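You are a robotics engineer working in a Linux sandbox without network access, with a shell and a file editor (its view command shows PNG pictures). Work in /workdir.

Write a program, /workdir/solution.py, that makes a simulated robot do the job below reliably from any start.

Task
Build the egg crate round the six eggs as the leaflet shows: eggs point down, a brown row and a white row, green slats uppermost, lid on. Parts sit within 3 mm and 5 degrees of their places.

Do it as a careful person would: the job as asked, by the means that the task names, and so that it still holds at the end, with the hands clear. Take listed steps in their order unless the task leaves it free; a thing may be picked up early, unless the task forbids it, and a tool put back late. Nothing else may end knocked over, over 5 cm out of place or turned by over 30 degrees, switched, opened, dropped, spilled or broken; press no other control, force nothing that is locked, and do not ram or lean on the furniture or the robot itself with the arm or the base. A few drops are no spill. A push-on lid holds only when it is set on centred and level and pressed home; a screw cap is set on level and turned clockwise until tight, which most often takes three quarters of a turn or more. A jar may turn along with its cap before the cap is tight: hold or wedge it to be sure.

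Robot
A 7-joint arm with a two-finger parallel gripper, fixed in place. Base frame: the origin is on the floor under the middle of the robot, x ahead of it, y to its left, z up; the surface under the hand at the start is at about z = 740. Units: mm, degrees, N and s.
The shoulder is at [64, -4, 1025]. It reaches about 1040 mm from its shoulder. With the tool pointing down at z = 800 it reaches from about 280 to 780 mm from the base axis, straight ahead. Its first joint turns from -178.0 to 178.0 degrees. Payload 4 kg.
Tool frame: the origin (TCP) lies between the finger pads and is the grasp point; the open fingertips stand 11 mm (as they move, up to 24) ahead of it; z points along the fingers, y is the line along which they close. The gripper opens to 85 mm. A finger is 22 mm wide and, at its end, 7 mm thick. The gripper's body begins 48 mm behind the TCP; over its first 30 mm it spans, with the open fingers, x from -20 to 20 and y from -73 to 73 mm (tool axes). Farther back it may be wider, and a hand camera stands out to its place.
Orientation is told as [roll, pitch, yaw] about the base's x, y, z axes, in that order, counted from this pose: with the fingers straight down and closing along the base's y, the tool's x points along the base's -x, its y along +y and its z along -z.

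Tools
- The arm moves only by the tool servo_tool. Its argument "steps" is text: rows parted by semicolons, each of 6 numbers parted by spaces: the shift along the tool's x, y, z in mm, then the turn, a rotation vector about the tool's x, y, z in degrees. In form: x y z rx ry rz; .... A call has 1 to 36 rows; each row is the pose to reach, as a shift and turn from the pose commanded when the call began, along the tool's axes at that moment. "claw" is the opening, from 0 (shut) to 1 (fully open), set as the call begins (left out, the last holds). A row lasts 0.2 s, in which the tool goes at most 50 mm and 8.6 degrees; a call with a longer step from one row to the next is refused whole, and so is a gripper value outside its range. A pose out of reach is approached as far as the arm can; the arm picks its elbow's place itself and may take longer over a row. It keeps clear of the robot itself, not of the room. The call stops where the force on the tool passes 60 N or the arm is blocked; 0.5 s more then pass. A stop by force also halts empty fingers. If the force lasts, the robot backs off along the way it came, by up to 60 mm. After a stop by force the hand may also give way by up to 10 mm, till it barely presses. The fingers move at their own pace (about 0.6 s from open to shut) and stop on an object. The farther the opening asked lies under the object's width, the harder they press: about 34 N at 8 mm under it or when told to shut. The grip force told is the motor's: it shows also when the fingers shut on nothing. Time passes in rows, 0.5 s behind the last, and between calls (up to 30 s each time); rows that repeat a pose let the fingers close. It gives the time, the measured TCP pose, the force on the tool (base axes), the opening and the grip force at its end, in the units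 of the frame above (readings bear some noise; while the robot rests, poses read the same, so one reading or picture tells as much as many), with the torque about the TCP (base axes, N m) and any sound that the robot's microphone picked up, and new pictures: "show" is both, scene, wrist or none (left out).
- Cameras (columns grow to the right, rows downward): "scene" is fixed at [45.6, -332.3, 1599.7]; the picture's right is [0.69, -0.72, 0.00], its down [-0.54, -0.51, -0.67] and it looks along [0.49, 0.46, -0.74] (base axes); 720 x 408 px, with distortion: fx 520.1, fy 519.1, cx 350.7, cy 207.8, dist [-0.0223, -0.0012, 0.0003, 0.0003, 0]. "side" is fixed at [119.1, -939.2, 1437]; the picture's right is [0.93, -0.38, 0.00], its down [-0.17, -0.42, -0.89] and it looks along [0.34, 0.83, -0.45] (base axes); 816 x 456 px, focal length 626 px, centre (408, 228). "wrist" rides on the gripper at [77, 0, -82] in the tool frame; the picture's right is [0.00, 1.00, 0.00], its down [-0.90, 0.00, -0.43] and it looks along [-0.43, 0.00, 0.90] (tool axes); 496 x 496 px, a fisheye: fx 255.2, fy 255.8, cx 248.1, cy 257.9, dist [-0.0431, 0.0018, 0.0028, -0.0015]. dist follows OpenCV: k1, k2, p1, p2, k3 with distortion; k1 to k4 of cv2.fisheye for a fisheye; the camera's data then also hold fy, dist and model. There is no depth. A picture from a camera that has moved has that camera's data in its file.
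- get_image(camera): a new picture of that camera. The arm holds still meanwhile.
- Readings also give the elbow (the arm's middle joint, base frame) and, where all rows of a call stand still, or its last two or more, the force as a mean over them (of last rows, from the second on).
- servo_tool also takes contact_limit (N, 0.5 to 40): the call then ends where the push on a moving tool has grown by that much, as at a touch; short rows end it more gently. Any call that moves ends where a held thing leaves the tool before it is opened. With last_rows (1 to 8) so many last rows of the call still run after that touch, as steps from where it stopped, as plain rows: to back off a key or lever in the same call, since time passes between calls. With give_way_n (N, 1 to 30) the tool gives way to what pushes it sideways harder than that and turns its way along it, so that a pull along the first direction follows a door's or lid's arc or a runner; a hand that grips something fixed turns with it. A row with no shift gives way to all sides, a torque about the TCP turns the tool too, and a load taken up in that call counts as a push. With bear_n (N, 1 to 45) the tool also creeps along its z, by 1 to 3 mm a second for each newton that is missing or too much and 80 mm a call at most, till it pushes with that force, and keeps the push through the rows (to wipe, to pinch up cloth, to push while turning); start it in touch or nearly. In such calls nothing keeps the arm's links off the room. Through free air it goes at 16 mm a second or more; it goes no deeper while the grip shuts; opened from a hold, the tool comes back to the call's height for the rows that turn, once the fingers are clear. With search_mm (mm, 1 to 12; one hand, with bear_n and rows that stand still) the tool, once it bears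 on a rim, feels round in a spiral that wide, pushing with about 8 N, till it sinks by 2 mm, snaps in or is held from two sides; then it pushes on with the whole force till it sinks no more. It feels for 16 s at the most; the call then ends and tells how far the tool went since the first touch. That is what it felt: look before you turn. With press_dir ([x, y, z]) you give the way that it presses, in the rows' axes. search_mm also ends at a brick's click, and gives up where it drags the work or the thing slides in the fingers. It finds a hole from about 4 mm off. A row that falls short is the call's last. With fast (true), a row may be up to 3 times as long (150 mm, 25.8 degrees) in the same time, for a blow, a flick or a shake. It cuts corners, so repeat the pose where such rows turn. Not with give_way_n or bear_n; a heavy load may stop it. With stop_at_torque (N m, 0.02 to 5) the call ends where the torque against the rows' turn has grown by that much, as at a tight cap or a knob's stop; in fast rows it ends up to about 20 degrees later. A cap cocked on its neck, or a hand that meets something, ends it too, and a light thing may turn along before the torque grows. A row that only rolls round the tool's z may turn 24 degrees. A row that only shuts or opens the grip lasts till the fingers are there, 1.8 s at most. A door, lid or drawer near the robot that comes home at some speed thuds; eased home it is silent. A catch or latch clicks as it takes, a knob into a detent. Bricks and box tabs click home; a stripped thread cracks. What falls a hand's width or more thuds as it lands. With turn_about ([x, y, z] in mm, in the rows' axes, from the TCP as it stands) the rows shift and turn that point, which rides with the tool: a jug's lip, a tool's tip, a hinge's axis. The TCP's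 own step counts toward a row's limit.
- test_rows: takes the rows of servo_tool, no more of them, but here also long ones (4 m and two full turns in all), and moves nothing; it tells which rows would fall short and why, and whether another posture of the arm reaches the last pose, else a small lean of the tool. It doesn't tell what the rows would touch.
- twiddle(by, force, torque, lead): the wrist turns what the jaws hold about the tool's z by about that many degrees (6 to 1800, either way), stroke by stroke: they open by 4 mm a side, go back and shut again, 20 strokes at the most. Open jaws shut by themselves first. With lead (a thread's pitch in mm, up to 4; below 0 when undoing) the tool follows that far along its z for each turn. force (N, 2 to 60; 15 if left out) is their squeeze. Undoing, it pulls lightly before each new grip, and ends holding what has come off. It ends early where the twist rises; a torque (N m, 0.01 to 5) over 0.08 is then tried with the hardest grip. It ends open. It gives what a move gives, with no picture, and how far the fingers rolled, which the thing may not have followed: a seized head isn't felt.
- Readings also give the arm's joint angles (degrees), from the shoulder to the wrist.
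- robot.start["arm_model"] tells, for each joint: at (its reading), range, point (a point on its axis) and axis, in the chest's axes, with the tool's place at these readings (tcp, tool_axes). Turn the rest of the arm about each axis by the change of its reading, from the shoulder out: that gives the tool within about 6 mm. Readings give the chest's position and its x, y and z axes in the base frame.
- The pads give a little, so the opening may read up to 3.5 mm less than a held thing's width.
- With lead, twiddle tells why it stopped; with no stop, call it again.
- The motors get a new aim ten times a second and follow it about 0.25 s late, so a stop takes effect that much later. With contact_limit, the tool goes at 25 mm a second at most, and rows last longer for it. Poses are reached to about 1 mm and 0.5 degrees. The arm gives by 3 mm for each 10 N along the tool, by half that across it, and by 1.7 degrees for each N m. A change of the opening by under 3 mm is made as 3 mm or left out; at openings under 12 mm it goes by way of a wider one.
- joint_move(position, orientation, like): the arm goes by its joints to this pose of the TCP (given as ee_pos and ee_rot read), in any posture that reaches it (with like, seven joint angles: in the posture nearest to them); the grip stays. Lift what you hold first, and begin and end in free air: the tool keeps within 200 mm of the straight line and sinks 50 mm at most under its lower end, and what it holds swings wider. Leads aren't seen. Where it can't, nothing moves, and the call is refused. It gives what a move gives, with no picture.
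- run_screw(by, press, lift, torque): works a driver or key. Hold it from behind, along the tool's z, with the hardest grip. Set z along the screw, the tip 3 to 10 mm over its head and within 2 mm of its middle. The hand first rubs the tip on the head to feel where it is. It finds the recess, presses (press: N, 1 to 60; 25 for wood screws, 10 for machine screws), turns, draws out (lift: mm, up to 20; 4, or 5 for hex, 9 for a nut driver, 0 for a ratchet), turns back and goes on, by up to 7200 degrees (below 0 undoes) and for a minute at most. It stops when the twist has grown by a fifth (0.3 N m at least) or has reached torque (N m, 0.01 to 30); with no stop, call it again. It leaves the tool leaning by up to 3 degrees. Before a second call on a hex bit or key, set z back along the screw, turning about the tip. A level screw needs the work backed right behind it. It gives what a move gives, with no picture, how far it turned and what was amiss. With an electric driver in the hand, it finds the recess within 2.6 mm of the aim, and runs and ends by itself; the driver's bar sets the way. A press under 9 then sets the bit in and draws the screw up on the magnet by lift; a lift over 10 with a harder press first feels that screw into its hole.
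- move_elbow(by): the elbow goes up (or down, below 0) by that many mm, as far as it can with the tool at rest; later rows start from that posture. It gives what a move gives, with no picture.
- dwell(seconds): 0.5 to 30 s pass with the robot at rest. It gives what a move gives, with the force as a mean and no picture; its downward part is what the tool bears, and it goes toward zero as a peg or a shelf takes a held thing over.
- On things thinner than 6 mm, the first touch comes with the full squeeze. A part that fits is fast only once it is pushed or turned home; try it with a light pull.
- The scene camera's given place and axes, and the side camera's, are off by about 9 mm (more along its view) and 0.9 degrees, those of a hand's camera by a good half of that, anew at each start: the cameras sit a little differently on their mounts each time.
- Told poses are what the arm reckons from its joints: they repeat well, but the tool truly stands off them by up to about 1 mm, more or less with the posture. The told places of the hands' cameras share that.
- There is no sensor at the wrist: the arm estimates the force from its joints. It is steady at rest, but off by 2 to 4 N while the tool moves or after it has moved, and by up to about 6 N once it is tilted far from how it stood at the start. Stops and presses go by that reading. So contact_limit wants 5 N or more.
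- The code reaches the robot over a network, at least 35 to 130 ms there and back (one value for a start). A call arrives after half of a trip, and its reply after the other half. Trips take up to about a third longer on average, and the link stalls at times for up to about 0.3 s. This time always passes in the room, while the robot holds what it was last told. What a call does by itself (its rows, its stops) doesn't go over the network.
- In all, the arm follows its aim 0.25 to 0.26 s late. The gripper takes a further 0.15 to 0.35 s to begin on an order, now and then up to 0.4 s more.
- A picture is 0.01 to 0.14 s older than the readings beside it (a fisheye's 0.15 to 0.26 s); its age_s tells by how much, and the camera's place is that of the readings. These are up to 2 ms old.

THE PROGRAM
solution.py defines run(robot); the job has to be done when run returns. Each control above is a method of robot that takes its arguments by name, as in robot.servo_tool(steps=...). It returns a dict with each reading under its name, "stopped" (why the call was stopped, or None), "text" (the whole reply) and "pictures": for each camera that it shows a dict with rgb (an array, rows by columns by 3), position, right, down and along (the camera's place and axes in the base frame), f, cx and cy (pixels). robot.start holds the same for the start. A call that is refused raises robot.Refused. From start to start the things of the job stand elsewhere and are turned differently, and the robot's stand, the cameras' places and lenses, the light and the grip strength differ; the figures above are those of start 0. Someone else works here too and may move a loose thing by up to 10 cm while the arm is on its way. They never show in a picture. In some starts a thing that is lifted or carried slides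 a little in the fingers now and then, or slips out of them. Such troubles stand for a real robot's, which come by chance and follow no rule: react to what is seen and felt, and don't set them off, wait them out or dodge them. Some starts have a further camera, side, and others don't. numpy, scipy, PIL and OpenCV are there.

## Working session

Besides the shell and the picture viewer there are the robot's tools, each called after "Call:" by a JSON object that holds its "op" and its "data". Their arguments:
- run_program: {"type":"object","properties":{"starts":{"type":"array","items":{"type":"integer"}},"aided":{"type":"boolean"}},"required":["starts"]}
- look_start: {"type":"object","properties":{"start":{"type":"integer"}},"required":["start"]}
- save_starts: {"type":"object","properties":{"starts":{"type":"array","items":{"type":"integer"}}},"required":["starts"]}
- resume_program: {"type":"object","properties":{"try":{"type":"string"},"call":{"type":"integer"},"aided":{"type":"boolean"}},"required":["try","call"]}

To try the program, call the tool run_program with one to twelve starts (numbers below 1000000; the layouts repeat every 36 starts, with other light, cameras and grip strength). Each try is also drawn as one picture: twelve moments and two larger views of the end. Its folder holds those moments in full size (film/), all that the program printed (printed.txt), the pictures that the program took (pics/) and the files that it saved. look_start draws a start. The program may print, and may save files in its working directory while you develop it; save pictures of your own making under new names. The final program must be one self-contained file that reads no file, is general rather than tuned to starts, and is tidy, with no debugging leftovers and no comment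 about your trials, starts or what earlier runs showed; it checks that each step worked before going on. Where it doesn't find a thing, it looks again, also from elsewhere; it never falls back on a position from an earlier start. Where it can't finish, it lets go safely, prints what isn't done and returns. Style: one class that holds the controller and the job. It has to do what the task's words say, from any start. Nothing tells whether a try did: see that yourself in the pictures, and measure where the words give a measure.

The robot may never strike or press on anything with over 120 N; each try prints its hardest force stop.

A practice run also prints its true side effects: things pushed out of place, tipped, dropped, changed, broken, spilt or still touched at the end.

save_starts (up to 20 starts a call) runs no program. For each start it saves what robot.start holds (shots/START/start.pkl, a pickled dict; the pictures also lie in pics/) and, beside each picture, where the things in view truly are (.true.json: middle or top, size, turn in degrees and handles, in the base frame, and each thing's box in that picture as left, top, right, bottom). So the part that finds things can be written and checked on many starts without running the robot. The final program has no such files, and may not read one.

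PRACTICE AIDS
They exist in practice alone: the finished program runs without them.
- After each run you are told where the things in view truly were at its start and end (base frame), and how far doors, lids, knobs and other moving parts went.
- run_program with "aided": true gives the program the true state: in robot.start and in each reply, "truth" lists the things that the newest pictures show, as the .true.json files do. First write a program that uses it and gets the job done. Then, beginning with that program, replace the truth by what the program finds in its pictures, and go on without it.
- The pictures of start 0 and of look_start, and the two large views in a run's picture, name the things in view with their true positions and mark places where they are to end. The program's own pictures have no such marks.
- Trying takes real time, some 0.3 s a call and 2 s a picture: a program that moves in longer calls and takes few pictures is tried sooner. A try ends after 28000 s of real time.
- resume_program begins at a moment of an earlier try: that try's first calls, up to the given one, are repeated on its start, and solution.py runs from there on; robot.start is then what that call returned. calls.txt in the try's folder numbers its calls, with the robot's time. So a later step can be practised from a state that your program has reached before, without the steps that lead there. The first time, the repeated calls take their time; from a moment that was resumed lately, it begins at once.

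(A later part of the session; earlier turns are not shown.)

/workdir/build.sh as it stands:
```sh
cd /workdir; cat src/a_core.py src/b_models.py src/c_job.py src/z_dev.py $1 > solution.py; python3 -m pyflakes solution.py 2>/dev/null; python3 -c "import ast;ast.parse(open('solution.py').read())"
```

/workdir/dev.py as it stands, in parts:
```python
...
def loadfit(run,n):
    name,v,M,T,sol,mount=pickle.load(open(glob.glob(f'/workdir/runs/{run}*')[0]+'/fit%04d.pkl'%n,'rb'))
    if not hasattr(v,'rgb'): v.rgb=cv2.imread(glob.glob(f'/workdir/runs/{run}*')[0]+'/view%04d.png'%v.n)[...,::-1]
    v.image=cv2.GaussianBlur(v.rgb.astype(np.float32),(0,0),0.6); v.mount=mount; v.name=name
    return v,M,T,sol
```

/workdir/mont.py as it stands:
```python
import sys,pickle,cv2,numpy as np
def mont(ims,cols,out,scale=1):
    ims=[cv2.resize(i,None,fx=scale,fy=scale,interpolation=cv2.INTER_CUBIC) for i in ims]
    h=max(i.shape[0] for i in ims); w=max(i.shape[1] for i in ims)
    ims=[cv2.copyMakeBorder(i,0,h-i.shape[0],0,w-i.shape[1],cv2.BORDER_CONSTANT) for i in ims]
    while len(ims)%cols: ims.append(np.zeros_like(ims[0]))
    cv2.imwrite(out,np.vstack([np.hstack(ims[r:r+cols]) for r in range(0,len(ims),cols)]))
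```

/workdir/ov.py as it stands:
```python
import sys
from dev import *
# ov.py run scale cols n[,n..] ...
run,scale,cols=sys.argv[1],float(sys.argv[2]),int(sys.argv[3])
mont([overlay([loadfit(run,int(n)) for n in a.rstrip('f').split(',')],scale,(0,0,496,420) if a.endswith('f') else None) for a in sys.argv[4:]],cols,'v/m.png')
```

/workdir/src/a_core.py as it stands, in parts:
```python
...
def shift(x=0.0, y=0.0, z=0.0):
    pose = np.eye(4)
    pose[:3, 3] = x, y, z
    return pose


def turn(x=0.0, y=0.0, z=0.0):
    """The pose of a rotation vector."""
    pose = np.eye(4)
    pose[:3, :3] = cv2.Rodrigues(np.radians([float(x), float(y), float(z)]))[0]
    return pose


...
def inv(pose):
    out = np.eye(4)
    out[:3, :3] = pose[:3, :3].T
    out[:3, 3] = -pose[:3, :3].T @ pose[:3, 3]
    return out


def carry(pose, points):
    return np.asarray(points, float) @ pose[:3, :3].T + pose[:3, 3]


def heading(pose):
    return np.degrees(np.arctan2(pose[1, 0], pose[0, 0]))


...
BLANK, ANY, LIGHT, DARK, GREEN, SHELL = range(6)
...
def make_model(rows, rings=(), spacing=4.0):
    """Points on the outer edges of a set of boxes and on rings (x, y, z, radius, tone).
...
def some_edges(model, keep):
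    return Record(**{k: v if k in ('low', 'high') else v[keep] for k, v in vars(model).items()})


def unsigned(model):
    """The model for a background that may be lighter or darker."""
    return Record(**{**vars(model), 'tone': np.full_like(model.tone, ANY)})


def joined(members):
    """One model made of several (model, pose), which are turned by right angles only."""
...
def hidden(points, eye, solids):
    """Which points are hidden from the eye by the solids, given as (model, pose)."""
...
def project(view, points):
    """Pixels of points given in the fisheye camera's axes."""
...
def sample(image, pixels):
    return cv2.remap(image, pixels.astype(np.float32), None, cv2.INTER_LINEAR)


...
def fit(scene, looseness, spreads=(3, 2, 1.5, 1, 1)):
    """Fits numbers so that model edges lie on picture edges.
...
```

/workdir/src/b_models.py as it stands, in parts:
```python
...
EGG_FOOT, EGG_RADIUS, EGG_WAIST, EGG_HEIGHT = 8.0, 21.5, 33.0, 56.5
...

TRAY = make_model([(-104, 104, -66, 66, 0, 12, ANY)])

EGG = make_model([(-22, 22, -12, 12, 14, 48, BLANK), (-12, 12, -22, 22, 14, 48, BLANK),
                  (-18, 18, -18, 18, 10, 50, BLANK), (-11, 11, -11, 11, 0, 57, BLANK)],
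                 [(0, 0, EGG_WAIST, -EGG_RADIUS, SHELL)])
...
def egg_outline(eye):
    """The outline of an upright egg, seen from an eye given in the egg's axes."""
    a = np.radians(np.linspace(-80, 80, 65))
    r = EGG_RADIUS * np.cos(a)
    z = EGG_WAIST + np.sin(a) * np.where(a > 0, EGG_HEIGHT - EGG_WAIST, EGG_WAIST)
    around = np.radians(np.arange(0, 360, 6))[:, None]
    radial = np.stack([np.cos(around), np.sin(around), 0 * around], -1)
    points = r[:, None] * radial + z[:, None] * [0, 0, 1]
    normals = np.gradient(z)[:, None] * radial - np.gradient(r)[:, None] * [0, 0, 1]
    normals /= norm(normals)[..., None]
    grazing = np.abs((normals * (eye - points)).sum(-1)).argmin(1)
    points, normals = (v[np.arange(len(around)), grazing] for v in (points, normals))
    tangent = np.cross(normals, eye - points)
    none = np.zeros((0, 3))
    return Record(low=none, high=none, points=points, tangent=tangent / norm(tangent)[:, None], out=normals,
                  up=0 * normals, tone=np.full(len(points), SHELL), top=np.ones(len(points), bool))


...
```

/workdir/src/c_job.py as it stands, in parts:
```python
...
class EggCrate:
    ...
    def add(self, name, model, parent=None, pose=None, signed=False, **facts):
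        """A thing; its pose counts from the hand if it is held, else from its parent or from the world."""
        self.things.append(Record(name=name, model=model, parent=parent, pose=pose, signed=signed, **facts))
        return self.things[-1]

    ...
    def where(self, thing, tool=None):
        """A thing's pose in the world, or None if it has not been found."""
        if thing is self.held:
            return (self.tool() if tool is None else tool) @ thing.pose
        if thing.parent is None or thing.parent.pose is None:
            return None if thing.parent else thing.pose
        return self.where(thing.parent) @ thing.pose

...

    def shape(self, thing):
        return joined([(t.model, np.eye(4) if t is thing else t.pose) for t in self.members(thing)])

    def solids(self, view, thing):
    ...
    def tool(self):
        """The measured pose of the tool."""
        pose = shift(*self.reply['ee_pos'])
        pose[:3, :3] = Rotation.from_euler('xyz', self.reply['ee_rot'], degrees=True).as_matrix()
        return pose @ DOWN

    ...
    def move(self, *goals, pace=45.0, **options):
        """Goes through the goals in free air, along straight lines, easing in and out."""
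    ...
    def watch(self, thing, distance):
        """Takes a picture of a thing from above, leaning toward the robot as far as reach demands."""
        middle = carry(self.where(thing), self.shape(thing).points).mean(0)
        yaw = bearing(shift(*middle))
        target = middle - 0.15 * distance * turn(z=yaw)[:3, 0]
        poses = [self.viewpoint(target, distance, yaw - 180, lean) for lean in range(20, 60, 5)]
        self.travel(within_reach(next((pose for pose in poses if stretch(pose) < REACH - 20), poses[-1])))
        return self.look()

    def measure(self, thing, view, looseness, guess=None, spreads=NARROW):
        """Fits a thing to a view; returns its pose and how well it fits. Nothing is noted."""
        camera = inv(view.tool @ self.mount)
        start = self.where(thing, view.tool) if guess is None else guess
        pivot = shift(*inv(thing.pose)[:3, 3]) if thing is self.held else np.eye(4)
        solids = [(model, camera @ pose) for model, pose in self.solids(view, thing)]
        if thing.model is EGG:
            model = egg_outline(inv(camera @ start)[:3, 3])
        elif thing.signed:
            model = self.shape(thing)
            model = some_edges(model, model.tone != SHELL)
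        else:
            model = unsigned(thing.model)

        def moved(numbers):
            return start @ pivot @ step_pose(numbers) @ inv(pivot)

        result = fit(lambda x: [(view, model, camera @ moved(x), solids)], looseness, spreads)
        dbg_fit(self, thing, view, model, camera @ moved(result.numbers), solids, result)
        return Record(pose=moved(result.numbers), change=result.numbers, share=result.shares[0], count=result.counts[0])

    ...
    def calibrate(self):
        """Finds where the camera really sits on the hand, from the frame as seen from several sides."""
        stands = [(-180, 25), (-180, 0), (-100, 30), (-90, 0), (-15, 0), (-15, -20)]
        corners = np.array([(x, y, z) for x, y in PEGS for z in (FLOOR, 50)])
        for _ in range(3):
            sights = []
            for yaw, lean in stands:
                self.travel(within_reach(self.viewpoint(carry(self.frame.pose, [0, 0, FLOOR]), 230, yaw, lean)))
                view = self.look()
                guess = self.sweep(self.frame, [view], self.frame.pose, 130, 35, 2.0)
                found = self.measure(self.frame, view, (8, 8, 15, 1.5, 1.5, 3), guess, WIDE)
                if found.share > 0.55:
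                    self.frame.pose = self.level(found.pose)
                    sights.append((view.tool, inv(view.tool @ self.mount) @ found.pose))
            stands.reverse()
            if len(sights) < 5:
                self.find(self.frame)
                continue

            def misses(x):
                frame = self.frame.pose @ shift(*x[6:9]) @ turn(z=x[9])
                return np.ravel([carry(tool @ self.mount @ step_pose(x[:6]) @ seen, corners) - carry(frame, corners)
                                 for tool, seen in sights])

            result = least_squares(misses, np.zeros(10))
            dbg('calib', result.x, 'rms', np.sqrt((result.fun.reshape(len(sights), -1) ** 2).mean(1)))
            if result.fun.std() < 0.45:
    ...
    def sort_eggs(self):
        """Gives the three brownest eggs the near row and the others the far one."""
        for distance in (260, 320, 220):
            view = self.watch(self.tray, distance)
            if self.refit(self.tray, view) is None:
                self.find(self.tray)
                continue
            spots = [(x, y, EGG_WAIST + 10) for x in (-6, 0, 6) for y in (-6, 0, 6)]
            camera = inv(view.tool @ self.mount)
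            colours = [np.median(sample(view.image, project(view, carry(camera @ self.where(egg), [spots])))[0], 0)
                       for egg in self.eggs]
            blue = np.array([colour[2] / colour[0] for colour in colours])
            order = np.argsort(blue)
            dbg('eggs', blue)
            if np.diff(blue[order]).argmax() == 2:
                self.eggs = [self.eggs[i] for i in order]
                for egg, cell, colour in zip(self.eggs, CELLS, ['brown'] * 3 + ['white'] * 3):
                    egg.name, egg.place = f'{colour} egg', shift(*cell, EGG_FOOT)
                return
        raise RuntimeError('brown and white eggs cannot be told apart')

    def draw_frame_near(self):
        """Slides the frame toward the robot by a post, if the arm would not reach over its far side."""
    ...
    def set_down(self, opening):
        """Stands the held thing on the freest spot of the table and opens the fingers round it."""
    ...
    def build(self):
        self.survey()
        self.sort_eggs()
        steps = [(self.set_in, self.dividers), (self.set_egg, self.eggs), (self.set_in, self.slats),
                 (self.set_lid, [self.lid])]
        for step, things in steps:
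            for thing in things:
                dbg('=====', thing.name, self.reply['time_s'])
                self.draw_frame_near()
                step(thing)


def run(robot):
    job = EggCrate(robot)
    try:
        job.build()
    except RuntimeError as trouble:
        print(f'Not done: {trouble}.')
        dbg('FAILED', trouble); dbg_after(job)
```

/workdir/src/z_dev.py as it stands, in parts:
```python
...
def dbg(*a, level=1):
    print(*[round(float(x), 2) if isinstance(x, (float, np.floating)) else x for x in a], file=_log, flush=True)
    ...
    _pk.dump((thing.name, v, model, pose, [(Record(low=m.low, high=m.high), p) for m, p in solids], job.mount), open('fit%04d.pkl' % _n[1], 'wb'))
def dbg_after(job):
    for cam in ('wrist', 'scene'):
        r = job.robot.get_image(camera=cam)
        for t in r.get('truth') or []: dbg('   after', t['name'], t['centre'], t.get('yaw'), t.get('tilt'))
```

View /workdir/runs/011_start4/film.png

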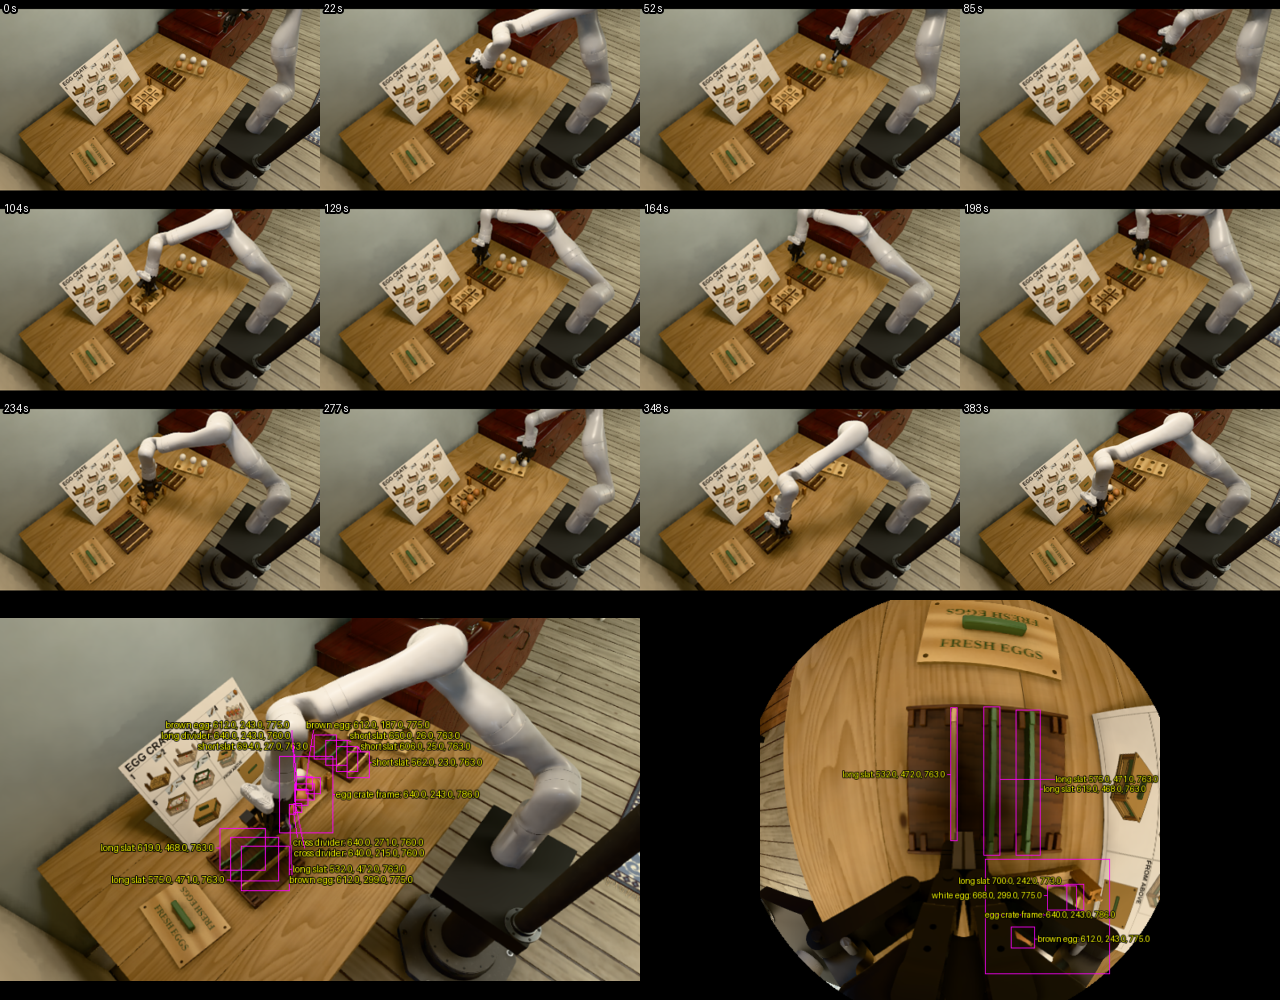

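```bash
cd /workdir; awk '/===== long plain/{n++} n>=1' runs/011_start4/dbg.txt | grep -v after | cut -c1-190; grep -E 'LEFT|egg tray|GRIP .* egg|gripped .* egg' runs/011_start4/dbg.txt | cut -c1-130; tail -5 runs/011_start4/calls.txt | cut -c1-300
```

```text
===== long plain slat 340.6
GRIP long plain slat (15, 0, 0)
move [485.31 471.8  825.57] -94 err [-0.25  0.6   0.73  0.08  0.02  0.07] st 582 t 348.2
  fit 98 view 62 long rack [0.51 0.86 0.27 0.05 0.02 0.02] share 0.85/829
  fit 99 view 62 long plain slat [-0.06  0.14  0.   -0.    0.    0.14] share 0.80/114
move [486.25 471.25 800.9 ] -94 err [ 0.82 -0.1  -0.19  0.07  0.01  0.26] st 579 t 349.5
gripped long plain slat 5.9 35.9 [0.3  0.53 0.31 0.06 0.01 0.22]
move [486.23 471.33 830.87] -94 err [ 0.34  0.55 -0.04 -0.04  0.01  0.22] st 584 t 354.8
  TRUTH long slat off [-0.62  0.68 -0.13] tilt 0 w 5.9 t 354.8
  fit 100 view 63 long plain slat [ 0.75  0.11  0.01  0.   -0.   -0.12] share 0.81/79
move [699.61 235.76 877.6 ] -91 err [ 0.3  -0.02  0.19  0.05  0.11  0.02] st 675 t 358.9
  TRUTH long slat off [0.02 0.35 0.35] tilt 0 w 5.9 t 358.9
  fit 101 view 64 frame [-0.83 -0.3  -0.24 -0.01 -0.01  0.15] share 0.81/255
  fit 102 view 64 long plain slat [ 0.29  0.06 -0.02  0.   -0.01 -0.03] share 0.78/78
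move [699.31 237.01 863.1 ] -90 err [0.09 0.09 0.03 0.04 0.09 0.22] st 672 t 360.1
  TRUTH long slat off [-0.27 -0.52  0.77] tilt 0 w 5.9 t 360.1
  fit 103 view 65 frame [ 0.32  0.07 -0.15 -0.01 -0.01 -0.16] share 0.80/228
  fit 104 view 65 long plain slat [ 0.24 -0.02 -0.02 -0.   -0.01  0.01] share 0.73/78
move [699.42 236.71 858.46] -91 err [-0.09  0.88 -0.06  0.03  0.08  0.08] st 671 t 361.4
work 59.2 at [ 0.44  0.03  0.59 -0.    0.18  0.03] F [-1.1, -1.1, 0.8] [0.28, -0.11, -0.01]
work 55.8 at [ 0.37  0.26 -0.32 -0.1  -0.02  0.05] F [-0.4, -2.0, -0.5] [0.31, -0.07, 0.18]
work 54.7 at [ 0.24  0.26  0.19 -0.1   0.18  0.05] F [-0.4, -1.2, -0.7] [0.32, -0.09, -0.01]
down [ 0.11  0.07 22.98 -0.1   0.08 -0.05] [0.5, 1.8, -0.5]
move [699.34 236.76 863.25] -91 err [-0.01 -0.14 -0.57 -0.05 -0.13 -0.03] st 671 t 370.9
  fit 105 view 66 frame [-0.2  -0.01 -0.13 -0.   -0.01  0.14] share 0.81/261
  fit 106 view 66 long plain slat [ 0.15 -0.    1.15 -0.    0.2   0.08] share 0.87/128
LEFT long plain slat [ 0.15 -0.    1.15 -0.    0.2   0.08] 0.87 128
===== long plain slat 370.9
GRIP long plain slat (15, 0, 0)
move [529.91 467.82 825.87] -94 err [-0.53 -0.29  0.65 -0.02 -0.21 -0.05] st 613 t 374.9
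  fit 107 view 67 long rack [-0.01  0.98 -0.42  0.01 -0.01  0.17] share 0.83/616
  fit 108 view 67 long plain slat [-0.03  0.02  0.    0.    0.    0.13] share 0.70/116
move [530.97 467.93 800.46] -94 err [-0.26  0.14  0.51 -0.09 -0.08 -0.23] st 611 t 376.2
gripped long plain slat 5.9 35.2 [-0.02  0.31  0.29 -0.08 -0.07 -0.19]
move [531.01 467.96 830.4 ] -94 err [-0.03  0.3  -0.42 -0.08 -0.07 -0.19] st 615 t 381.3
  TRUTH long slat off [-0.07  0.19  0.08] tilt 1 w 5.9 t 381.3
  fit 109 view 68 long plain slat [-0.14  0.19  0.03  0.01  0.01 -0.16] share 0.78/90
STOPPED stopped in row 6: the held thing left the tool; the commanded pose is now the measured one [539.8, 431.2, 888.9] [-0.4, 0.9, -0.9] 0.0 t 382.9
FAILED the arm stopped in row 6: the held thing left the tool; the commanded pose is now the measured one
sweep egg tray [ 592.   -160.    739.35] 16.75 0.48
  fit 8 view 11 egg tray [-1.17  3.13 -0.17  0.    0.   -0.99] share 0.79/59
  fit 12 view 15 egg tray [-0.34  0.36 -0.16  0.    0.    0.04] share 0.80/60
  fit 13 view 16 egg tray [ 1.09 -0.91 -0.09  0.   -0.    0.25] share 0.68/67
LEFT long divider [ 0.27 -0.01 -0.73 -0.01  0.17  0.6 ] 0.82 139
LEFT cross divider [-0.19 -0.11  0.34  0.   -0.11  0.71] 0.71 105
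LEFT cross divider [-0.14 -0.47  0.82  0.02 -0.11 -0.  ] 0.71 111
GRIP brown egg 0 45.0
  fit 41 view 32 egg tray [-0.64  0.01  0.04  0.   -0.    0.06] share 0.41/95
sweep egg tray [ 590.85 -157.65  739.35] 16.05 0.14
  fit 42 view 32 egg tray [-0.5   0.27  0.14 -0.   -0.01  0.08] share 0.46/95
gripped brown egg 42.9 11.7 [-0.28 -0.43 -0.4  -0.24 -0.    0.03]
LEFT brown egg [ 0.03  0.14  0.43 -0.   -0.17 -0.  ] 0.89 53
GRIP brown egg 0 -135.0
  fit 51 view 37 egg tray [ 3.07  0.33  0.36  0.   -0.    0.03] share 0.92/70
gripped brown egg 42.9 11.0 [ 0.06 -0.09 -0.07 -0.16 -0.14  0.1 ]
LEFT brown egg [-0.83 -0.27  0.9   0.01 -0.51 -0.  ] 0.83 60
GRIP brown egg 0 135.0
  fit 60 view 42 egg tray [ 2.42 -0.21  0.54  0.   -0.   -0.1 ] share 0.88/96
gripped brown egg 42.9 10.3 [ 0.09  0.26 -0.15 -0.05  0.1   0.12]
LEFT brown egg [-0.14 -0.05  1.66  0.   -0.12 -0.  ] 0.72 53
GRIP white egg 0 -45.0
  fit 70 view 47 egg tray [-0.54  2.84 -0.03 -0.   -0.    0.01] share 0.59/180
gripped white egg 42.0 9.3 [ 0.05 -0.41  0.03  0.08 -0.09 -0.03]
LEFT white egg [-0.81 -0.02  2.8   0.   -0.53  0.  ] 0.96 53
GRIP white egg 0 -135.0
  fit 79 view 52 egg tray [-0.35  0.23 -0.02  0.    0.   -0.05] share 0.48/118
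sweep egg tray [ 722.24 -247.3   739.35] 0.71 0.2
  fit 80 view 52 egg tray [-0.13  1.2   0.02  0.   -0.   -0.76] share 0.43/129
gripped white egg 42.9 12.6 [ 0.23 -0.22 -0.59  0.01  0.05  0.14]
LEFT white egg [-0.91  0.08  2.78 -0.01 -0.75 -0.  ] 1.0 60
GRIP white egg 0 -135.0
  fit 89 view 57 egg tray [-1.65  0.2   0.11  0.01 -0.01  0.1 ] share 0.69/139
gripped white egg 42.9 8.9 [-0.01  0.05 -0.04 -0.24  0.18  0.28]
LEFT white egg [-0.66 -0.13  1.75 -0.   -0.62 -0.  ] 1.0 53
LEFT long plain slat [ 0.15 -0.    1.15 -0.    0.2   0.08] 0.87 128
215 381.3 s servo_tool
216 381.4 s get_image
217 382.9 s servo_tool
218 383.0 s get_image
219 383.0 s get_image
```

```bash
cd /workdir; python3 ov.py 011 1.3 4 12f 13f 41f 79f 44f 50f 101f 106f; grep TRUTH runs/011_start4/dbg.txt | grep egg | cut -c1-80 | awk 'NR%3==0'
```

```text
  TRUTH brown egg off [-0.12  0.37 -0.58] tilt 0 w 42.9 t 207.5
  TRUTH brown egg off [-0.66 -0.17 -0.27] tilt 0 w 42.9 t 233.8
  TRUTH brown egg off [ 0.24 -0.37 -1.1 ] tilt 1 w 42.0 t 259.8
  TRUTH white egg off [ 0.17  0.14 -0.98] tilt 0 w 42.0 t 286.6
  TRUTH egg crate frame off [ 58.98 -20.22 -84.85] tilt 0 w 42.9 t 333.2
```

View /workdir/v/m.png

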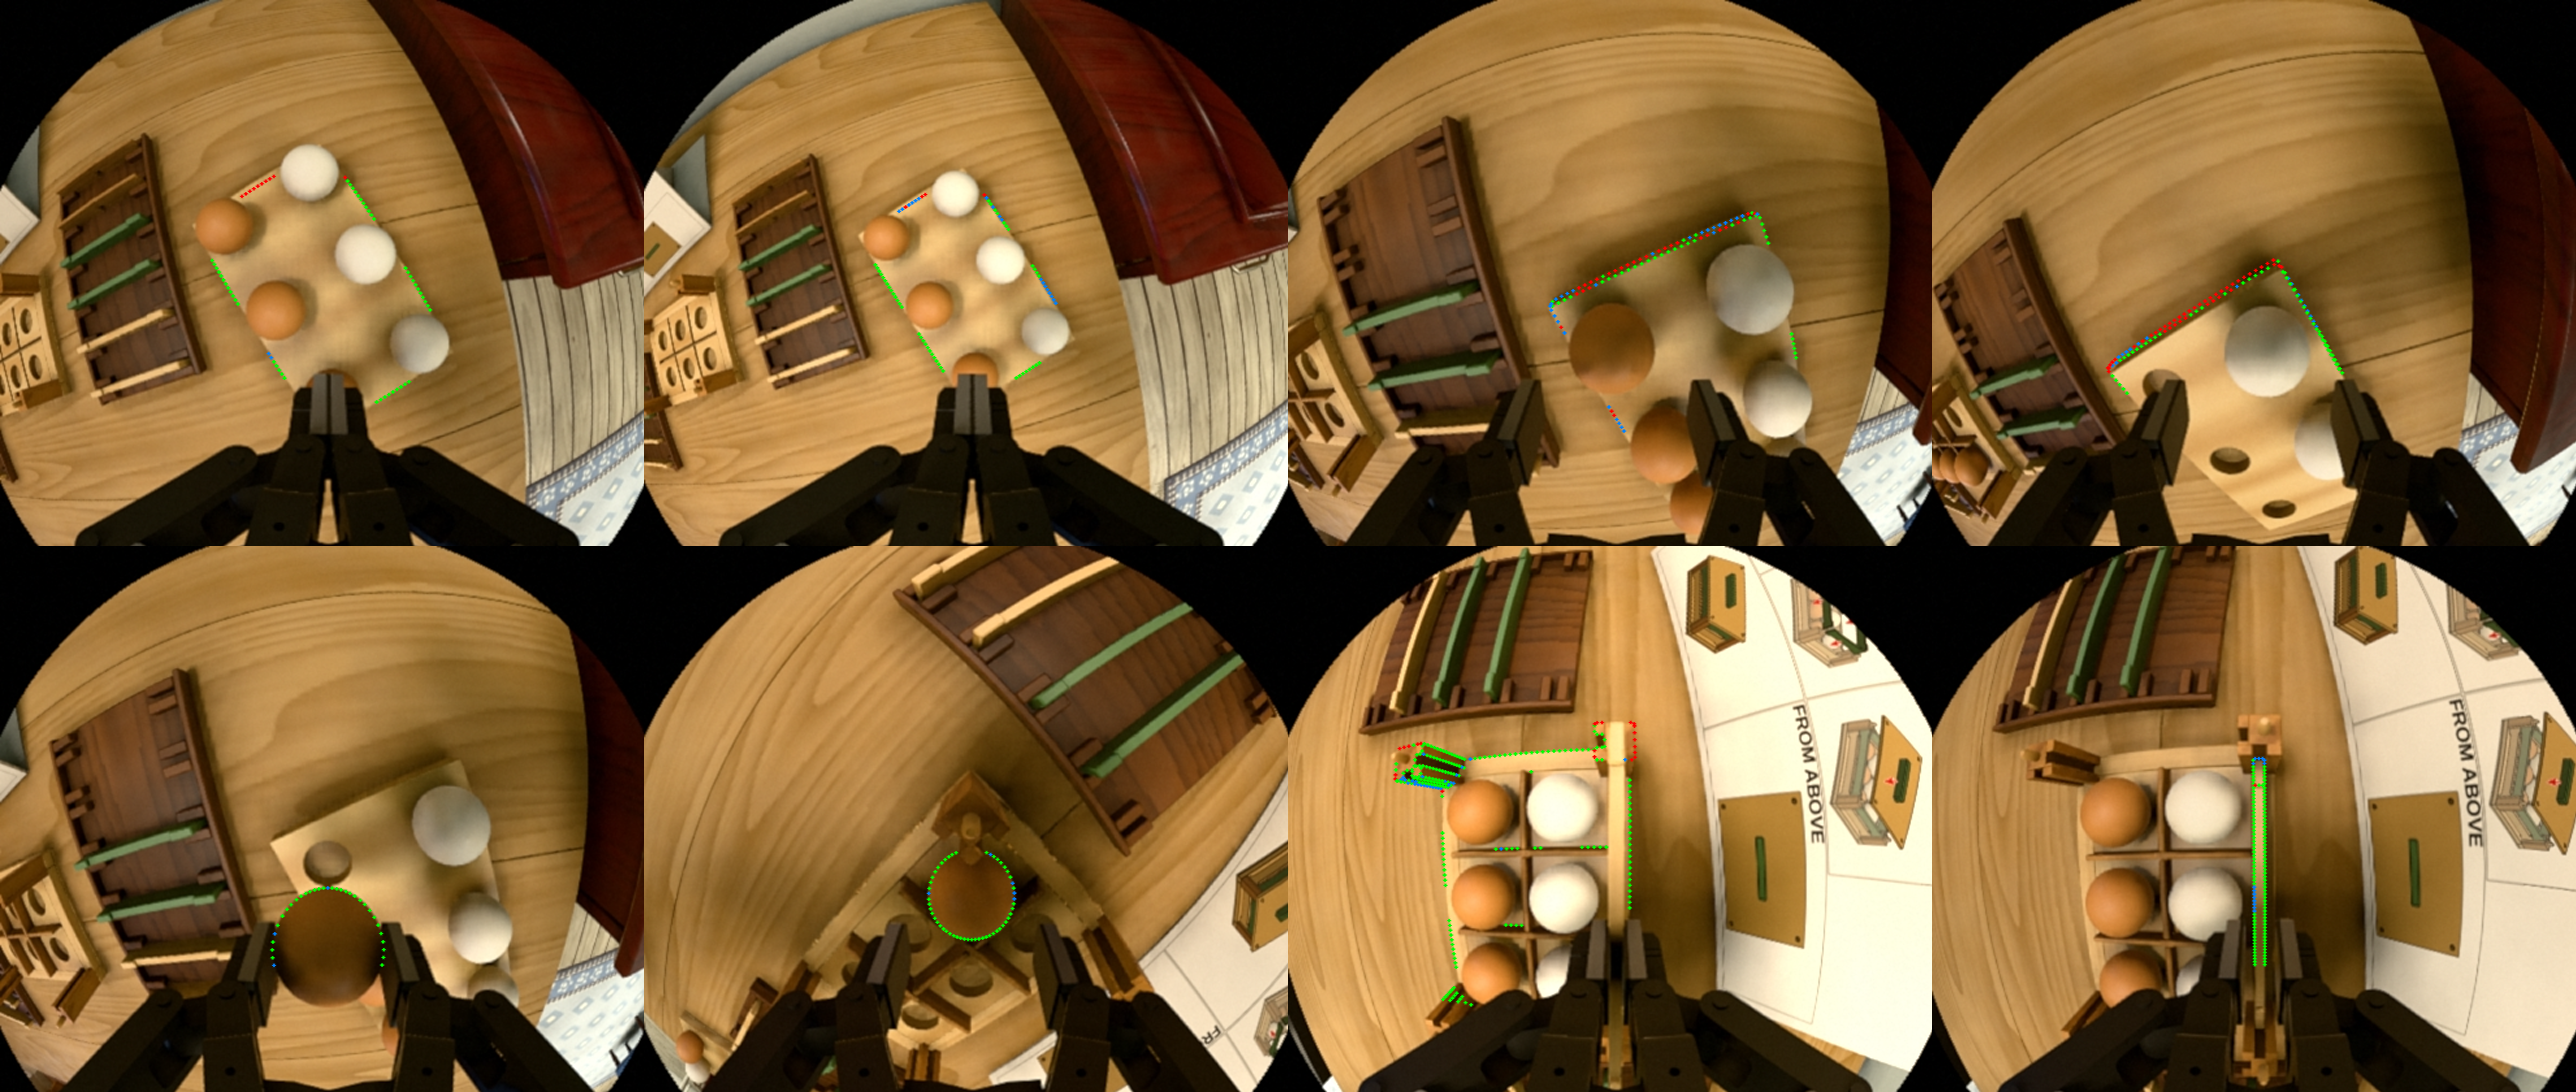

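```bash
cd /workdir; cat > r3.py <<'E'
from dev import *
P=[loadfit('011',n) for n in (8,12,13,41,51,60,70,79,89)]
views=[p[0] for p in P]; T0=views[1].tool@views[1].mount@P[1][2]
def scene(x):
    hx,hy,h=104+x[3],66+x[4],12+x[5]
    M=make_model([(-104,104,-66,66,0,12,ANY)]); M.points=M.points*[hx/104,hy/66,h/12]; M.low=np.array([[-hx,-hy,0]]); M.high=np.array([[hx,hy,h]])
    return M
import itertools
for dx,dy in itertools.product((0,1,2,3),(0,1,2)):
    M=scene([0,0,0,dx,dy,0])
    r=fit(lambda x:[(v,M,inv(v.tool@v.mount)@T0@shift(x[0],x[1])@turn(z=x[2]),p[3]) for v,p in zip(views,P)],(4,4,2))
    print(dx,dy,r.numbers,np.round(np.average(r.shares,weights=r.counts),2))
print(T0[:3,3],heading(T0))
for n in (43,52,61,71,81,90):
    v,M,T,s=loadfit('011',n); print(v.name,carry(inv(T0)@v.tool@v.mount@T,[0,0,0]))
E
python3 r3.py
```

```text
0 0 [ 0.52 -0.02  0.33] 0.3
0 1 [ 1.   -0.38 -0.15] 0.22
0 2 [0.93 1.83 0.07] 0.25
1 0 [0.12 0.04 0.27] 0.3
1 1 [-0.03 -0.42 -0.11] 0.22
1 2 [-0.01  1.87  0.07] 0.25
2 0 [1.88 0.03 0.29] 0.31
2 1 [ 1.92 -0.51  0.03] 0.24
2 2 [1.88 1.71 0.28] 0.27
3 0 [0.88 0.06 0.26] 0.3
3 1 [ 1.18 -0.37 -0.13] 0.23
3 2 [0.89 1.74 0.22] 0.27
[ 589.56 -157.08  739.02] 15.791489214605278
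brown egg [77.69 38.34  8.47]
brown egg [ 2.17 37.8   8.82]
brown egg [-73.64  37.17   9.36]
white egg [-73.82 -38.75   9.38]
white egg [ 78.92 -37.67   9.38]
white egg [  2.75 -37.78   9.46]
```

```bash
cd /workdir; python3 - <<'E'
def sub(path, pairs):
    s=open(path).read()
    for a,b in pairs:
        assert s.count(a)==1,(a,s.count(a))
        s=s.replace(a,b)
    open(path,'w').write(s)
open('sub.py','w').write('''def sub(path, pairs):
    s=open(path).read()
    for a,b in pairs:
        assert s.count(a)==1,(a,s.count(a))
        s=s.replace(a,b)
    open(path,'w').write(s)
''')
sub('src/b_models.py',[("(-104, 104, -66, 66, 0, 12, ANY)","(-106, 106, -66, 66, 0, 12, ANY)"),
("""    none = np.zeros((0, 3))
    return Record(low=none, high=none, points""","""    low = np.array([(-19, -7, 28), (-7, -19, 28), (-14, -14, 26), (-11, -11, 15), (-6, -6, 5)], float)
    high = np.array([(19, 7, 38), (7, 19, 38), (14, 14, 39), (11, 11, 47), (6, 6, 53)], float)
    return Record(low=low, high=high, points""")])
sub('src/a_core.py',[("'tone': np.full_like(model.tone, ANY)}","'tone': np.where(model.tone == SHELL, SHELL, ANY)}")])
sub('src/c_job.py',[
("""    def shape(self, thing):
        return joined([(t.model, np.eye(4) if t is thing else t.pose) for t in self.members(thing)])
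""","""    def shape(self, thing, eye=None):
        \"\"\"The model of a thing and its members; given an eye, with the eggs' outlines as seen from there.\"\"\"
        members = [(t.model, np.eye(4) if t is thing else t.pose) for t in self.members(thing)]
        return joined([(egg_outline(carry(inv(pose), eye)) if model is EGG and eye is not None else model, pose)
                       for model, pose in members])
"""),
("""        if thing.model is EGG:
            model = egg_outline(inv(camera @ start)[:3, 3])
        elif thing.signed:
            model = self.shape(thing)
            model = some_edges(model, model.tone != SHELL)
        else:
            model = unsigned(thing.model)
""","""        model = self.shape(thing, inv(camera @ start)[:3, 3])
        model = model if thing.signed else unsigned(model)
"""),
("target = middle - 0.15 * distance","target = middle - 0.25 * distance"),
("""            spots = [(x, y, EGG_WAIST + 10) for x in (-6, 0, 6) for y in (-6, 0, 6)]
            camera = inv(view.tool @ self.mount)
            colours = [np.median(sample(view.image, project(view, carry(camera @ self.where(egg), [spots])))[0], 0)
                       for egg in self.eggs]
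            blue = np.array([colour[2] / colour[0] for colour in colours])
""","""            camera = view.tool @ self.mount
            spots = np.array([carry(self.where(egg), [(x, y, EGG_WAIST + 10) for x in (-6, 0, 6) for y in (-6, 0, 6)])
                              for egg in self.eggs])
            if hidden(spots.reshape(-1, 3), camera[:3, 3], [(view.hand, view.tool)]).any():
                continue
            colours = np.median(sample(view.image, project(view, carry(inv(camera), spots))), 1)
            blue = colours[:, 2] / colours[:, 0]
"""),
("for distance in (260, 320, 220):","for distance in (300, 350, 400, 270):"),
("""parent=parent, pose=pose, signed=signed, **facts))""","""parent=parent, pose=pose, home=(parent, pose), signed=signed,
                                  **facts))"""),
("""                self.draw_frame_near()
                step(thing)
""","""                for _ in range(3):
                    try:
                        self.draw_frame_near()
                        step(thing)
                        break
                    except RuntimeError as trouble:
                        dbg('TROUBLE', thing.name, trouble, self.reply['time_s']); dbg_after(self, thing)
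                        self.move(shift(z=30) @ self.aim)
                        if 'left the tool' in str(trouble):
                            self.held = None
                            thing.parent, thing.pose = thing.home
                            self.watch(thing.parent or thing, 270)
                        elif self.held is not None:
                            self.set_down(14); self.move(shift(z=60) @ self.aim); break
"""),
("dbg('FAILED', trouble); dbg_after(job)","dbg('FAILED', trouble); dbg_after(job, job.frame)"),
])
sub('src/z_dev.py',[("def dbg_after(job):\n    for cam in ('wrist', 'scene'):","def dbg_after(job, thing):\n    for cam in ('scene',):"),
("for t in r.get('truth') or []: dbg(","for t in r.get('truth') or []:\n            if t['name'].split()[-1] == thing.name.split()[-1]: dbg(")])
E
sh build.sh
```

```text
(no output)
```

Call:
{"op": "run_program", "data": {"starts": [4,12,13,22], "aided": true}}

```text
start 4: the program ran to its end; ended at 730 s after 419 calls; force stops 0; side effects: none; picture: runs/012_start4/film.png
truly, at the start (base frame, mm): egg crate frame middle [639.0, 242.0, 786.0], turned -90.0 degrees; long slat middle [486.0, 478.0, 763.0], turned -94.0 degrees; short slat middle [562.0, 24.0, 763.0], turned -88.0 degrees; long slat middle [530.0, 475.0, 763.0], turned -94.0 degrees; short slat middle [606.0, 25.0, 763.0], turned -88.0 degrees; long slat middle [573.0, 471.0, 763.0], turned -94.0 degrees; short slat middle [650.0, 26.0, 763.0], turned -88.0 degrees; long slat middle [617.0, 468.0, 763.0], turned -94.0 degrees; short slat middle [694.0, 27.0, 763.0], turned -88.0 degrees; long divider middle [661.0, 465.0, 762.0], turned -94.0 degrees; cross divider middle [738.0, 29.0, 762.0],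 turned -88.0 degrees; cross divider middle [782.0, 30.0, 762.0], turned -88.0 degrees; brown egg middle [508.0, -141.0, 776.0], turned -74.0 degrees; brown egg middle [581.0, -120.0, 776.0], turned -74.0 degrees; brown egg middle [654.0, -99.0, 776.0], turned -74.0 degrees; white egg middle [529.0, -214.0, 776.0], turned -74.0 degrees
truly, at the end (base frame, mm): egg crate frame middle [639.0, 246.0, 786.0], turned -90.0 degrees; long slat middle [494.0, 476.0, 763.0], turned -91.0 degrees; short slat middle [639.0, 334.0, 773.0], turned 180.0 degrees; long slat middle [579.0, 246.0, 773.0], turned -90.0 degrees; short slat middle [638.0, 158.0, 773.0], turned 180.0 degrees; long slat middle [699.0, 245.0, 773.0], turned -90.0 degrees; short slat middle [639.0, 334.0, 803.0], turned 180.0 degrees; long slat middle [618.0, 468.0, 763.0], turned -94.0 degrees; short slat middle [638.0, 158.0, 803.0], turned 180.0 degrees; long divider middle [639.0, 246.0, 760.0], turned -90.0 degrees; cross divider middle [639.0, 274.0, 760.0], turned 180.0 degrees; cross divider middle [639.0, 218.0, 760.0], turned 180.0 degrees; brown egg middle [611.0, 302.0, 775.0], turned 75.0 degrees; brown egg middle [611.0, 246.0, 775.0], turned -105.0 degrees; brown egg middle [610.0, 190.0, 775.0], turned 165.0 degrees; white egg middle [667.0, 302.0, 775.0], turned -15.0 degrees

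start 12: the program ran to its end; ended at 623 s after 384 calls; force stops 0; side effects: none; picture: runs/012_start12/film.png
truly, at the start (base frame, mm): egg crate frame middle [631.0, 231.0, 786.0], turned -83.0 degrees; long slat middle [593.0, 451.0, 763.0], turned -85.0 degrees; short slat middle [494.0, 9.0, 763.0], turned -85.0 degrees; long slat middle [637.0, 455.0, 763.0], turned -85.0 degrees; short slat middle [538.0, 13.0, 763.0], turned -85.0 degrees; long slat middle [681.0, 460.0, 763.0], turned -85.0 degrees; short slat middle [582.0, 17.0, 763.0], turned -85.0 degrees; long slat middle [725.0, 464.0, 763.0], turned -85.0 degrees; short slat middle [625.0, 21.0, 763.0], turned -85.0 degrees; long divider middle [769.0, 468.0, 762.0], turned -85.0 degrees; cross divider middle [669.0, 25.0, 762.0], turned -85.0 degrees; cross divider middle [713.0, 29.0, 762.0], turned -85.0 degrees; brown egg middle [545.0, -115.0, 776.0], turned -92.0 degrees; brown egg middle [621.0, -117.0, 776.0], turned -92.0 degrees; brown egg middle [697.0, -120.0, 776.0], turned -92.0 degrees; white egg middle [542.0, -191.0, 776.0], turned -92.0 degrees
truly, at the end (base frame, mm): egg crate frame middle [631.0, 233.0, 786.0], turned -83.0 degrees; long slat middle [691.0, 241.0, 773.0], turned -83.0 degrees; short slat middle [620.0, 320.0, 773.0], turned -172.0 degrees; long slat middle [572.0, 226.0, 773.0], turned -83.0 degrees; short slat middle [642.0, 146.0, 773.0], turned -173.0 degrees; long slat middle [691.0, 241.0, 803.0], turned -83.0 degrees; short slat middle [621.0, 321.0, 803.0], turned -173.0 degrees; long slat middle [572.0, 225.0, 803.0], turned -83.0 degrees; short slat middle [643.0, 146.0, 803.0], turned -173.0 degrees; long divider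 middle [769.0, 468.0, 762.0], turned -84.0 degrees; cross divider middle [628.0, 261.0, 760.0], turned -173.0 degrees; cross divider middle [635.0, 206.0, 760.0], turned -173.0 degrees; brown egg middle [596.0, 286.0, 775.0], turned 61.0 degrees; brown egg middle [603.0, 230.0, 775.0], turned -122.0 degrees; brown egg middle [611.0, 174.0, 775.0], turned 142.0 degrees; white egg middle [652.0, 291.0, 775.0], turned -13.0 degrees

start 13: the program ran to its end; ended at 591 s after 364 calls; force stops 0; side effects: none; picture: runs/012_start13/film.png
truly, at the start (base frame, mm): egg crate frame middle [619.0, 241.0, 786.0], turned -89.0 degrees; long slat middle [536.0, 472.0, 763.0], turned -87.0 degrees; short slat middle [545.0, 59.0, 763.0], turned -90.0 degrees; long slat middle [580.0, 474.0, 763.0], turned -87.0 degrees; short slat middle [589.0, 59.0, 763.0], turned -90.0 degrees; long slat middle [624.0, 476.0, 763.0], turned -87.0 degrees; short slat middle [633.0, 59.0, 763.0], turned -90.0 degrees; long slat middle [668.0, 479.0, 763.0], turned -87.0 degrees; short slat middle [677.0, 60.0, 763.0], turned -90.0 degrees; long divider middle [712.0, 481.0, 762.0], turned -87.0 degrees; cross divider middle [721.0, 60.0, 762.0], turned -90.0 degrees; cross divider middle [765.0, 60.0, 762.0], turned -90.0 degrees; brown egg middle [625.0, -85.0, 776.0], turned -110.0 degrees; brown egg middle [697.0, -111.0, 776.0], turned -110.0 degrees; brown egg middle [768.0, -136.0, 776.0], turned -110.0 degrees; white egg middle [599.0, -156.0, 776.0], turned -110.0 degrees
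truly, at the end (base frame, mm): egg crate frame middle [619.0, 244.0, 786.0], turned -90.0 degrees; long slat middle [680.0, 244.0, 773.0], turned -90.0 degrees; short slat middle [619.0, 331.0, 773.0], turned -180.0 degrees; long slat middle [559.0, 244.0, 773.0], turned -90.0 degrees; short slat middle [619.0, 155.0, 773.0], turned -180.0 degrees; long slat middle [679.0, 244.0, 803.0], turned -90.0 degrees; short slat middle [620.0, 332.0, 803.0], turned -180.0 degrees; long slat middle [560.0, 243.0, 803.0], turned -90.0 degrees; short slat middle [619.0, 156.0, 803.0], turned 180.0 degrees; long divider middle [620.0, 243.0, 760.0], turned -90.0 degrees; cross divider middle [620.0, 272.0, 760.0], turned -180.0 degrees; cross divider middle [620.0, 216.0, 760.0], turned -180.0 degrees; brown egg middle [625.0, -86.0, 776.0], turned -110.0 degrees; brown egg middle [591.0, 243.0, 775.0], turned -136.0 degrees; brown egg middle [591.0, 298.0, 775.0], turned 40.0 degrees; white egg middle [647.0, 300.0, 775.0], turned -45.0 degrees
Not done: the arm fell short.

start 22: the program ran to its end; ended at 690 s after 439 calls; force stops 0; side effects: none; picture: runs/012_start22/film.png
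truly, at the start (base frame, mm): egg crate frame middle [686.0, 249.0, 786.0], turned -80.0 degrees; long slat middle [564.0, 466.0, 763.0], turned -86.0 degrees; short slat middle [469.0, 35.0, 763.0], turned -93.0 degrees; long slat middle [607.0, 469.0, 763.0], turned -86.0 degrees; short slat middle [513.0, 32.0, 763.0], turned -93.0 degrees; long slat middle [651.0, 472.0, 763.0], turned -86.0 degrees; short slat middle [557.0, 30.0, 763.0], turned -93.0 degrees; long slat middle [695.0, 475.0, 763.0], turned -86.0 degrees; short slat middle [601.0, 27.0, 763.0], turned -93.0 degrees; long divider middle [739.0, 478.0, 762.0], turned -86.0 degrees; cross divider middle [645.0, 25.0, 762.0], turned -93.0 degrees; cross divider middle [689.0, 23.0, 762.0], turned -93.0 degrees; brown egg middle [537.0, -136.0, 776.0], turned -84.0 degrees; brown egg middle [613.0, -128.0, 776.0], turned -84.0 degrees; brown egg middle [689.0, -119.0, 776.0], turned -84.0 degrees; white egg middle [546.0, -211.0, 776.0], turned -84.0 degrees
truly, at the end (base frame, mm): egg crate frame middle [661.0, 243.0, 786.0], turned -79.0 degrees; long slat middle [720.0, 254.0, 773.0], turned -79.0 degrees; short slat middle [645.0, 329.0, 773.0], turned -169.0 degrees; long slat middle [602.0, 233.0, 773.0], turned -79.0 degrees; short slat middle [676.0, 157.0, 773.0], turned -169.0 degrees; long slat middle [720.0, 254.0, 803.0], turned -79.0 degrees; short slat middle [645.0, 330.0, 803.0], turned -169.0 degrees; long slat middle [602.0, 232.0, 803.0], turned -79.0 degrees; short slat middle [677.0, 157.0, 803.0], turned -170.0 degrees; long divider middle [661.0, 243.0, 760.0], turned -80.0 degrees; cross divider middle [655.0, 270.0, 760.0], turned -169.0 degrees; cross divider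 middle [665.0, 216.0, 760.0], turned -170.0 degrees; brown egg middle [633.0, 238.0, 775.0], turned -99.0 degrees; brown egg middle [623.0, 293.0, 776.0], turned 75.0 degrees; brown egg middle [688.0, -121.0, 776.0], turned -84.0 degrees; white egg middle [678.0, 303.0, 775.0], turned -4.0 degrees
```

```bash
cd /workdir; for s in 4 12 13 22; do echo "#### $s"; grep -E 'TROUBLE|STOPPED|SOUND|FAILED|GRIP lid|pressed|set down' runs/012_start$s/dbg.txt | cut -c1-200; done
```

```text
#### 4
STOPPED stopped in row 1: the held thing left the tool; the commanded pose is now the measured one [486.2, 471.7, 836.5] [-1.5, 0.4, -1.1] 0.0 t 355.0
TROUBLE long plain slat the arm stopped in row 1: the held thing left the tool; the commanded pose is now the measured one 355.0
TROUBLE long plain slat the long plain slat is not in its rack 362.3
TROUBLE long plain slat the long plain slat is not in its rack 365.8
TROUBLE long green slat the long rack cannot be made out 530.3
TROUBLE long green slat the long rack cannot be made out 572.8
TROUBLE long green slat the long rack cannot be made out 615.3
GRIP lid 35 35 0
STOPPED stopped in row 15: the force on the tool changed by as much as was asked; the commanded pose now lies on the row's line, as far along as the tool got [637.7, 239.8, 876.2] [-2.4, 1.0, 2.9] 0.0
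pressed [ 0.84 -0.79 -8.11  0.02  0.   -0.12] [-2.4, 1.0, 2.9]
#### 12
TROUBLE long divider the long divider is out of reach 88.5
TROUBLE long divider the long divider is out of reach 90.0
TROUBLE long divider the long divider is out of reach 91.3
TROUBLE brown egg the fingers missed the brown egg 162.8
TROUBLE white egg the fingers missed the white egg 280.3
TROUBLE white egg the fingers missed the white egg 289.3
TROUBLE white egg the fingers missed the white egg 298.5
TROUBLE white egg the fingers missed the white egg 308.1
TROUBLE white egg the fingers missed the white egg 316.3
GRIP lid 55 40 0
STOPPED stopped in row 13: the force on the tool changed by as much as was asked; the commanded pose now lies on the row's line, as far along as the tool got [632.4, 229.9, 882.7] [-1.5, -1.4, 3.0] 0.
pressed [  2.88   0.24 -13.6   -0.3   -0.3   -0.02] [-1.5, -1.4, 3.0]
#### 13
TROUBLE brown egg the fingers missed the brown egg 224.4
TROUBLE brown egg the fingers missed the brown egg 256.4
TROUBLE brown egg the fingers missed the brown egg 264.8
TROUBLE brown egg the fingers missed the brown egg 273.1
GRIP lid 55 40 0
TROUBLE lid the arm fell short 590.0
FAILED the arm fell short
#### 22
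set down [-0.44 -0.51 -0.02  0.13  0.3   0.35] [-1.9, 1.0, 9.9]
TROUBLE brown egg the fingers missed the brown egg 228.1
TROUBLE brown egg the fingers missed the brown egg 236.7
TROUBLE brown egg the fingers missed the brown egg 300.0
TROUBLE brown egg the fingers missed the brown egg 307.8
TROUBLE brown egg the fingers missed the brown egg 316.3
TROUBLE white egg the fingers missed the white egg 352.2
TROUBLE white egg the fingers missed the white egg 367.8
TROUBLE white egg the fingers missed the white egg 389.4
TROUBLE white egg the fingers missed the white egg 399.6
TROUBLE white egg the fingers missed the white egg 407.7
TROUBLE white egg the fingers missed the white egg 416.5
GRIP lid 35 10 0
STOPPED stopped in row 17: the force on the tool changed by as much as was asked; the commanded pose now lies on the row's line, as far along as the tool got [660.8, 238.7, 876.2] [-3.4, -0.8, 4.2] 0.
pressed [ 1.26 -0.88 -7.06  0.2  -0.1  -0.02] [-3.4, -0.8, 4.2]
```

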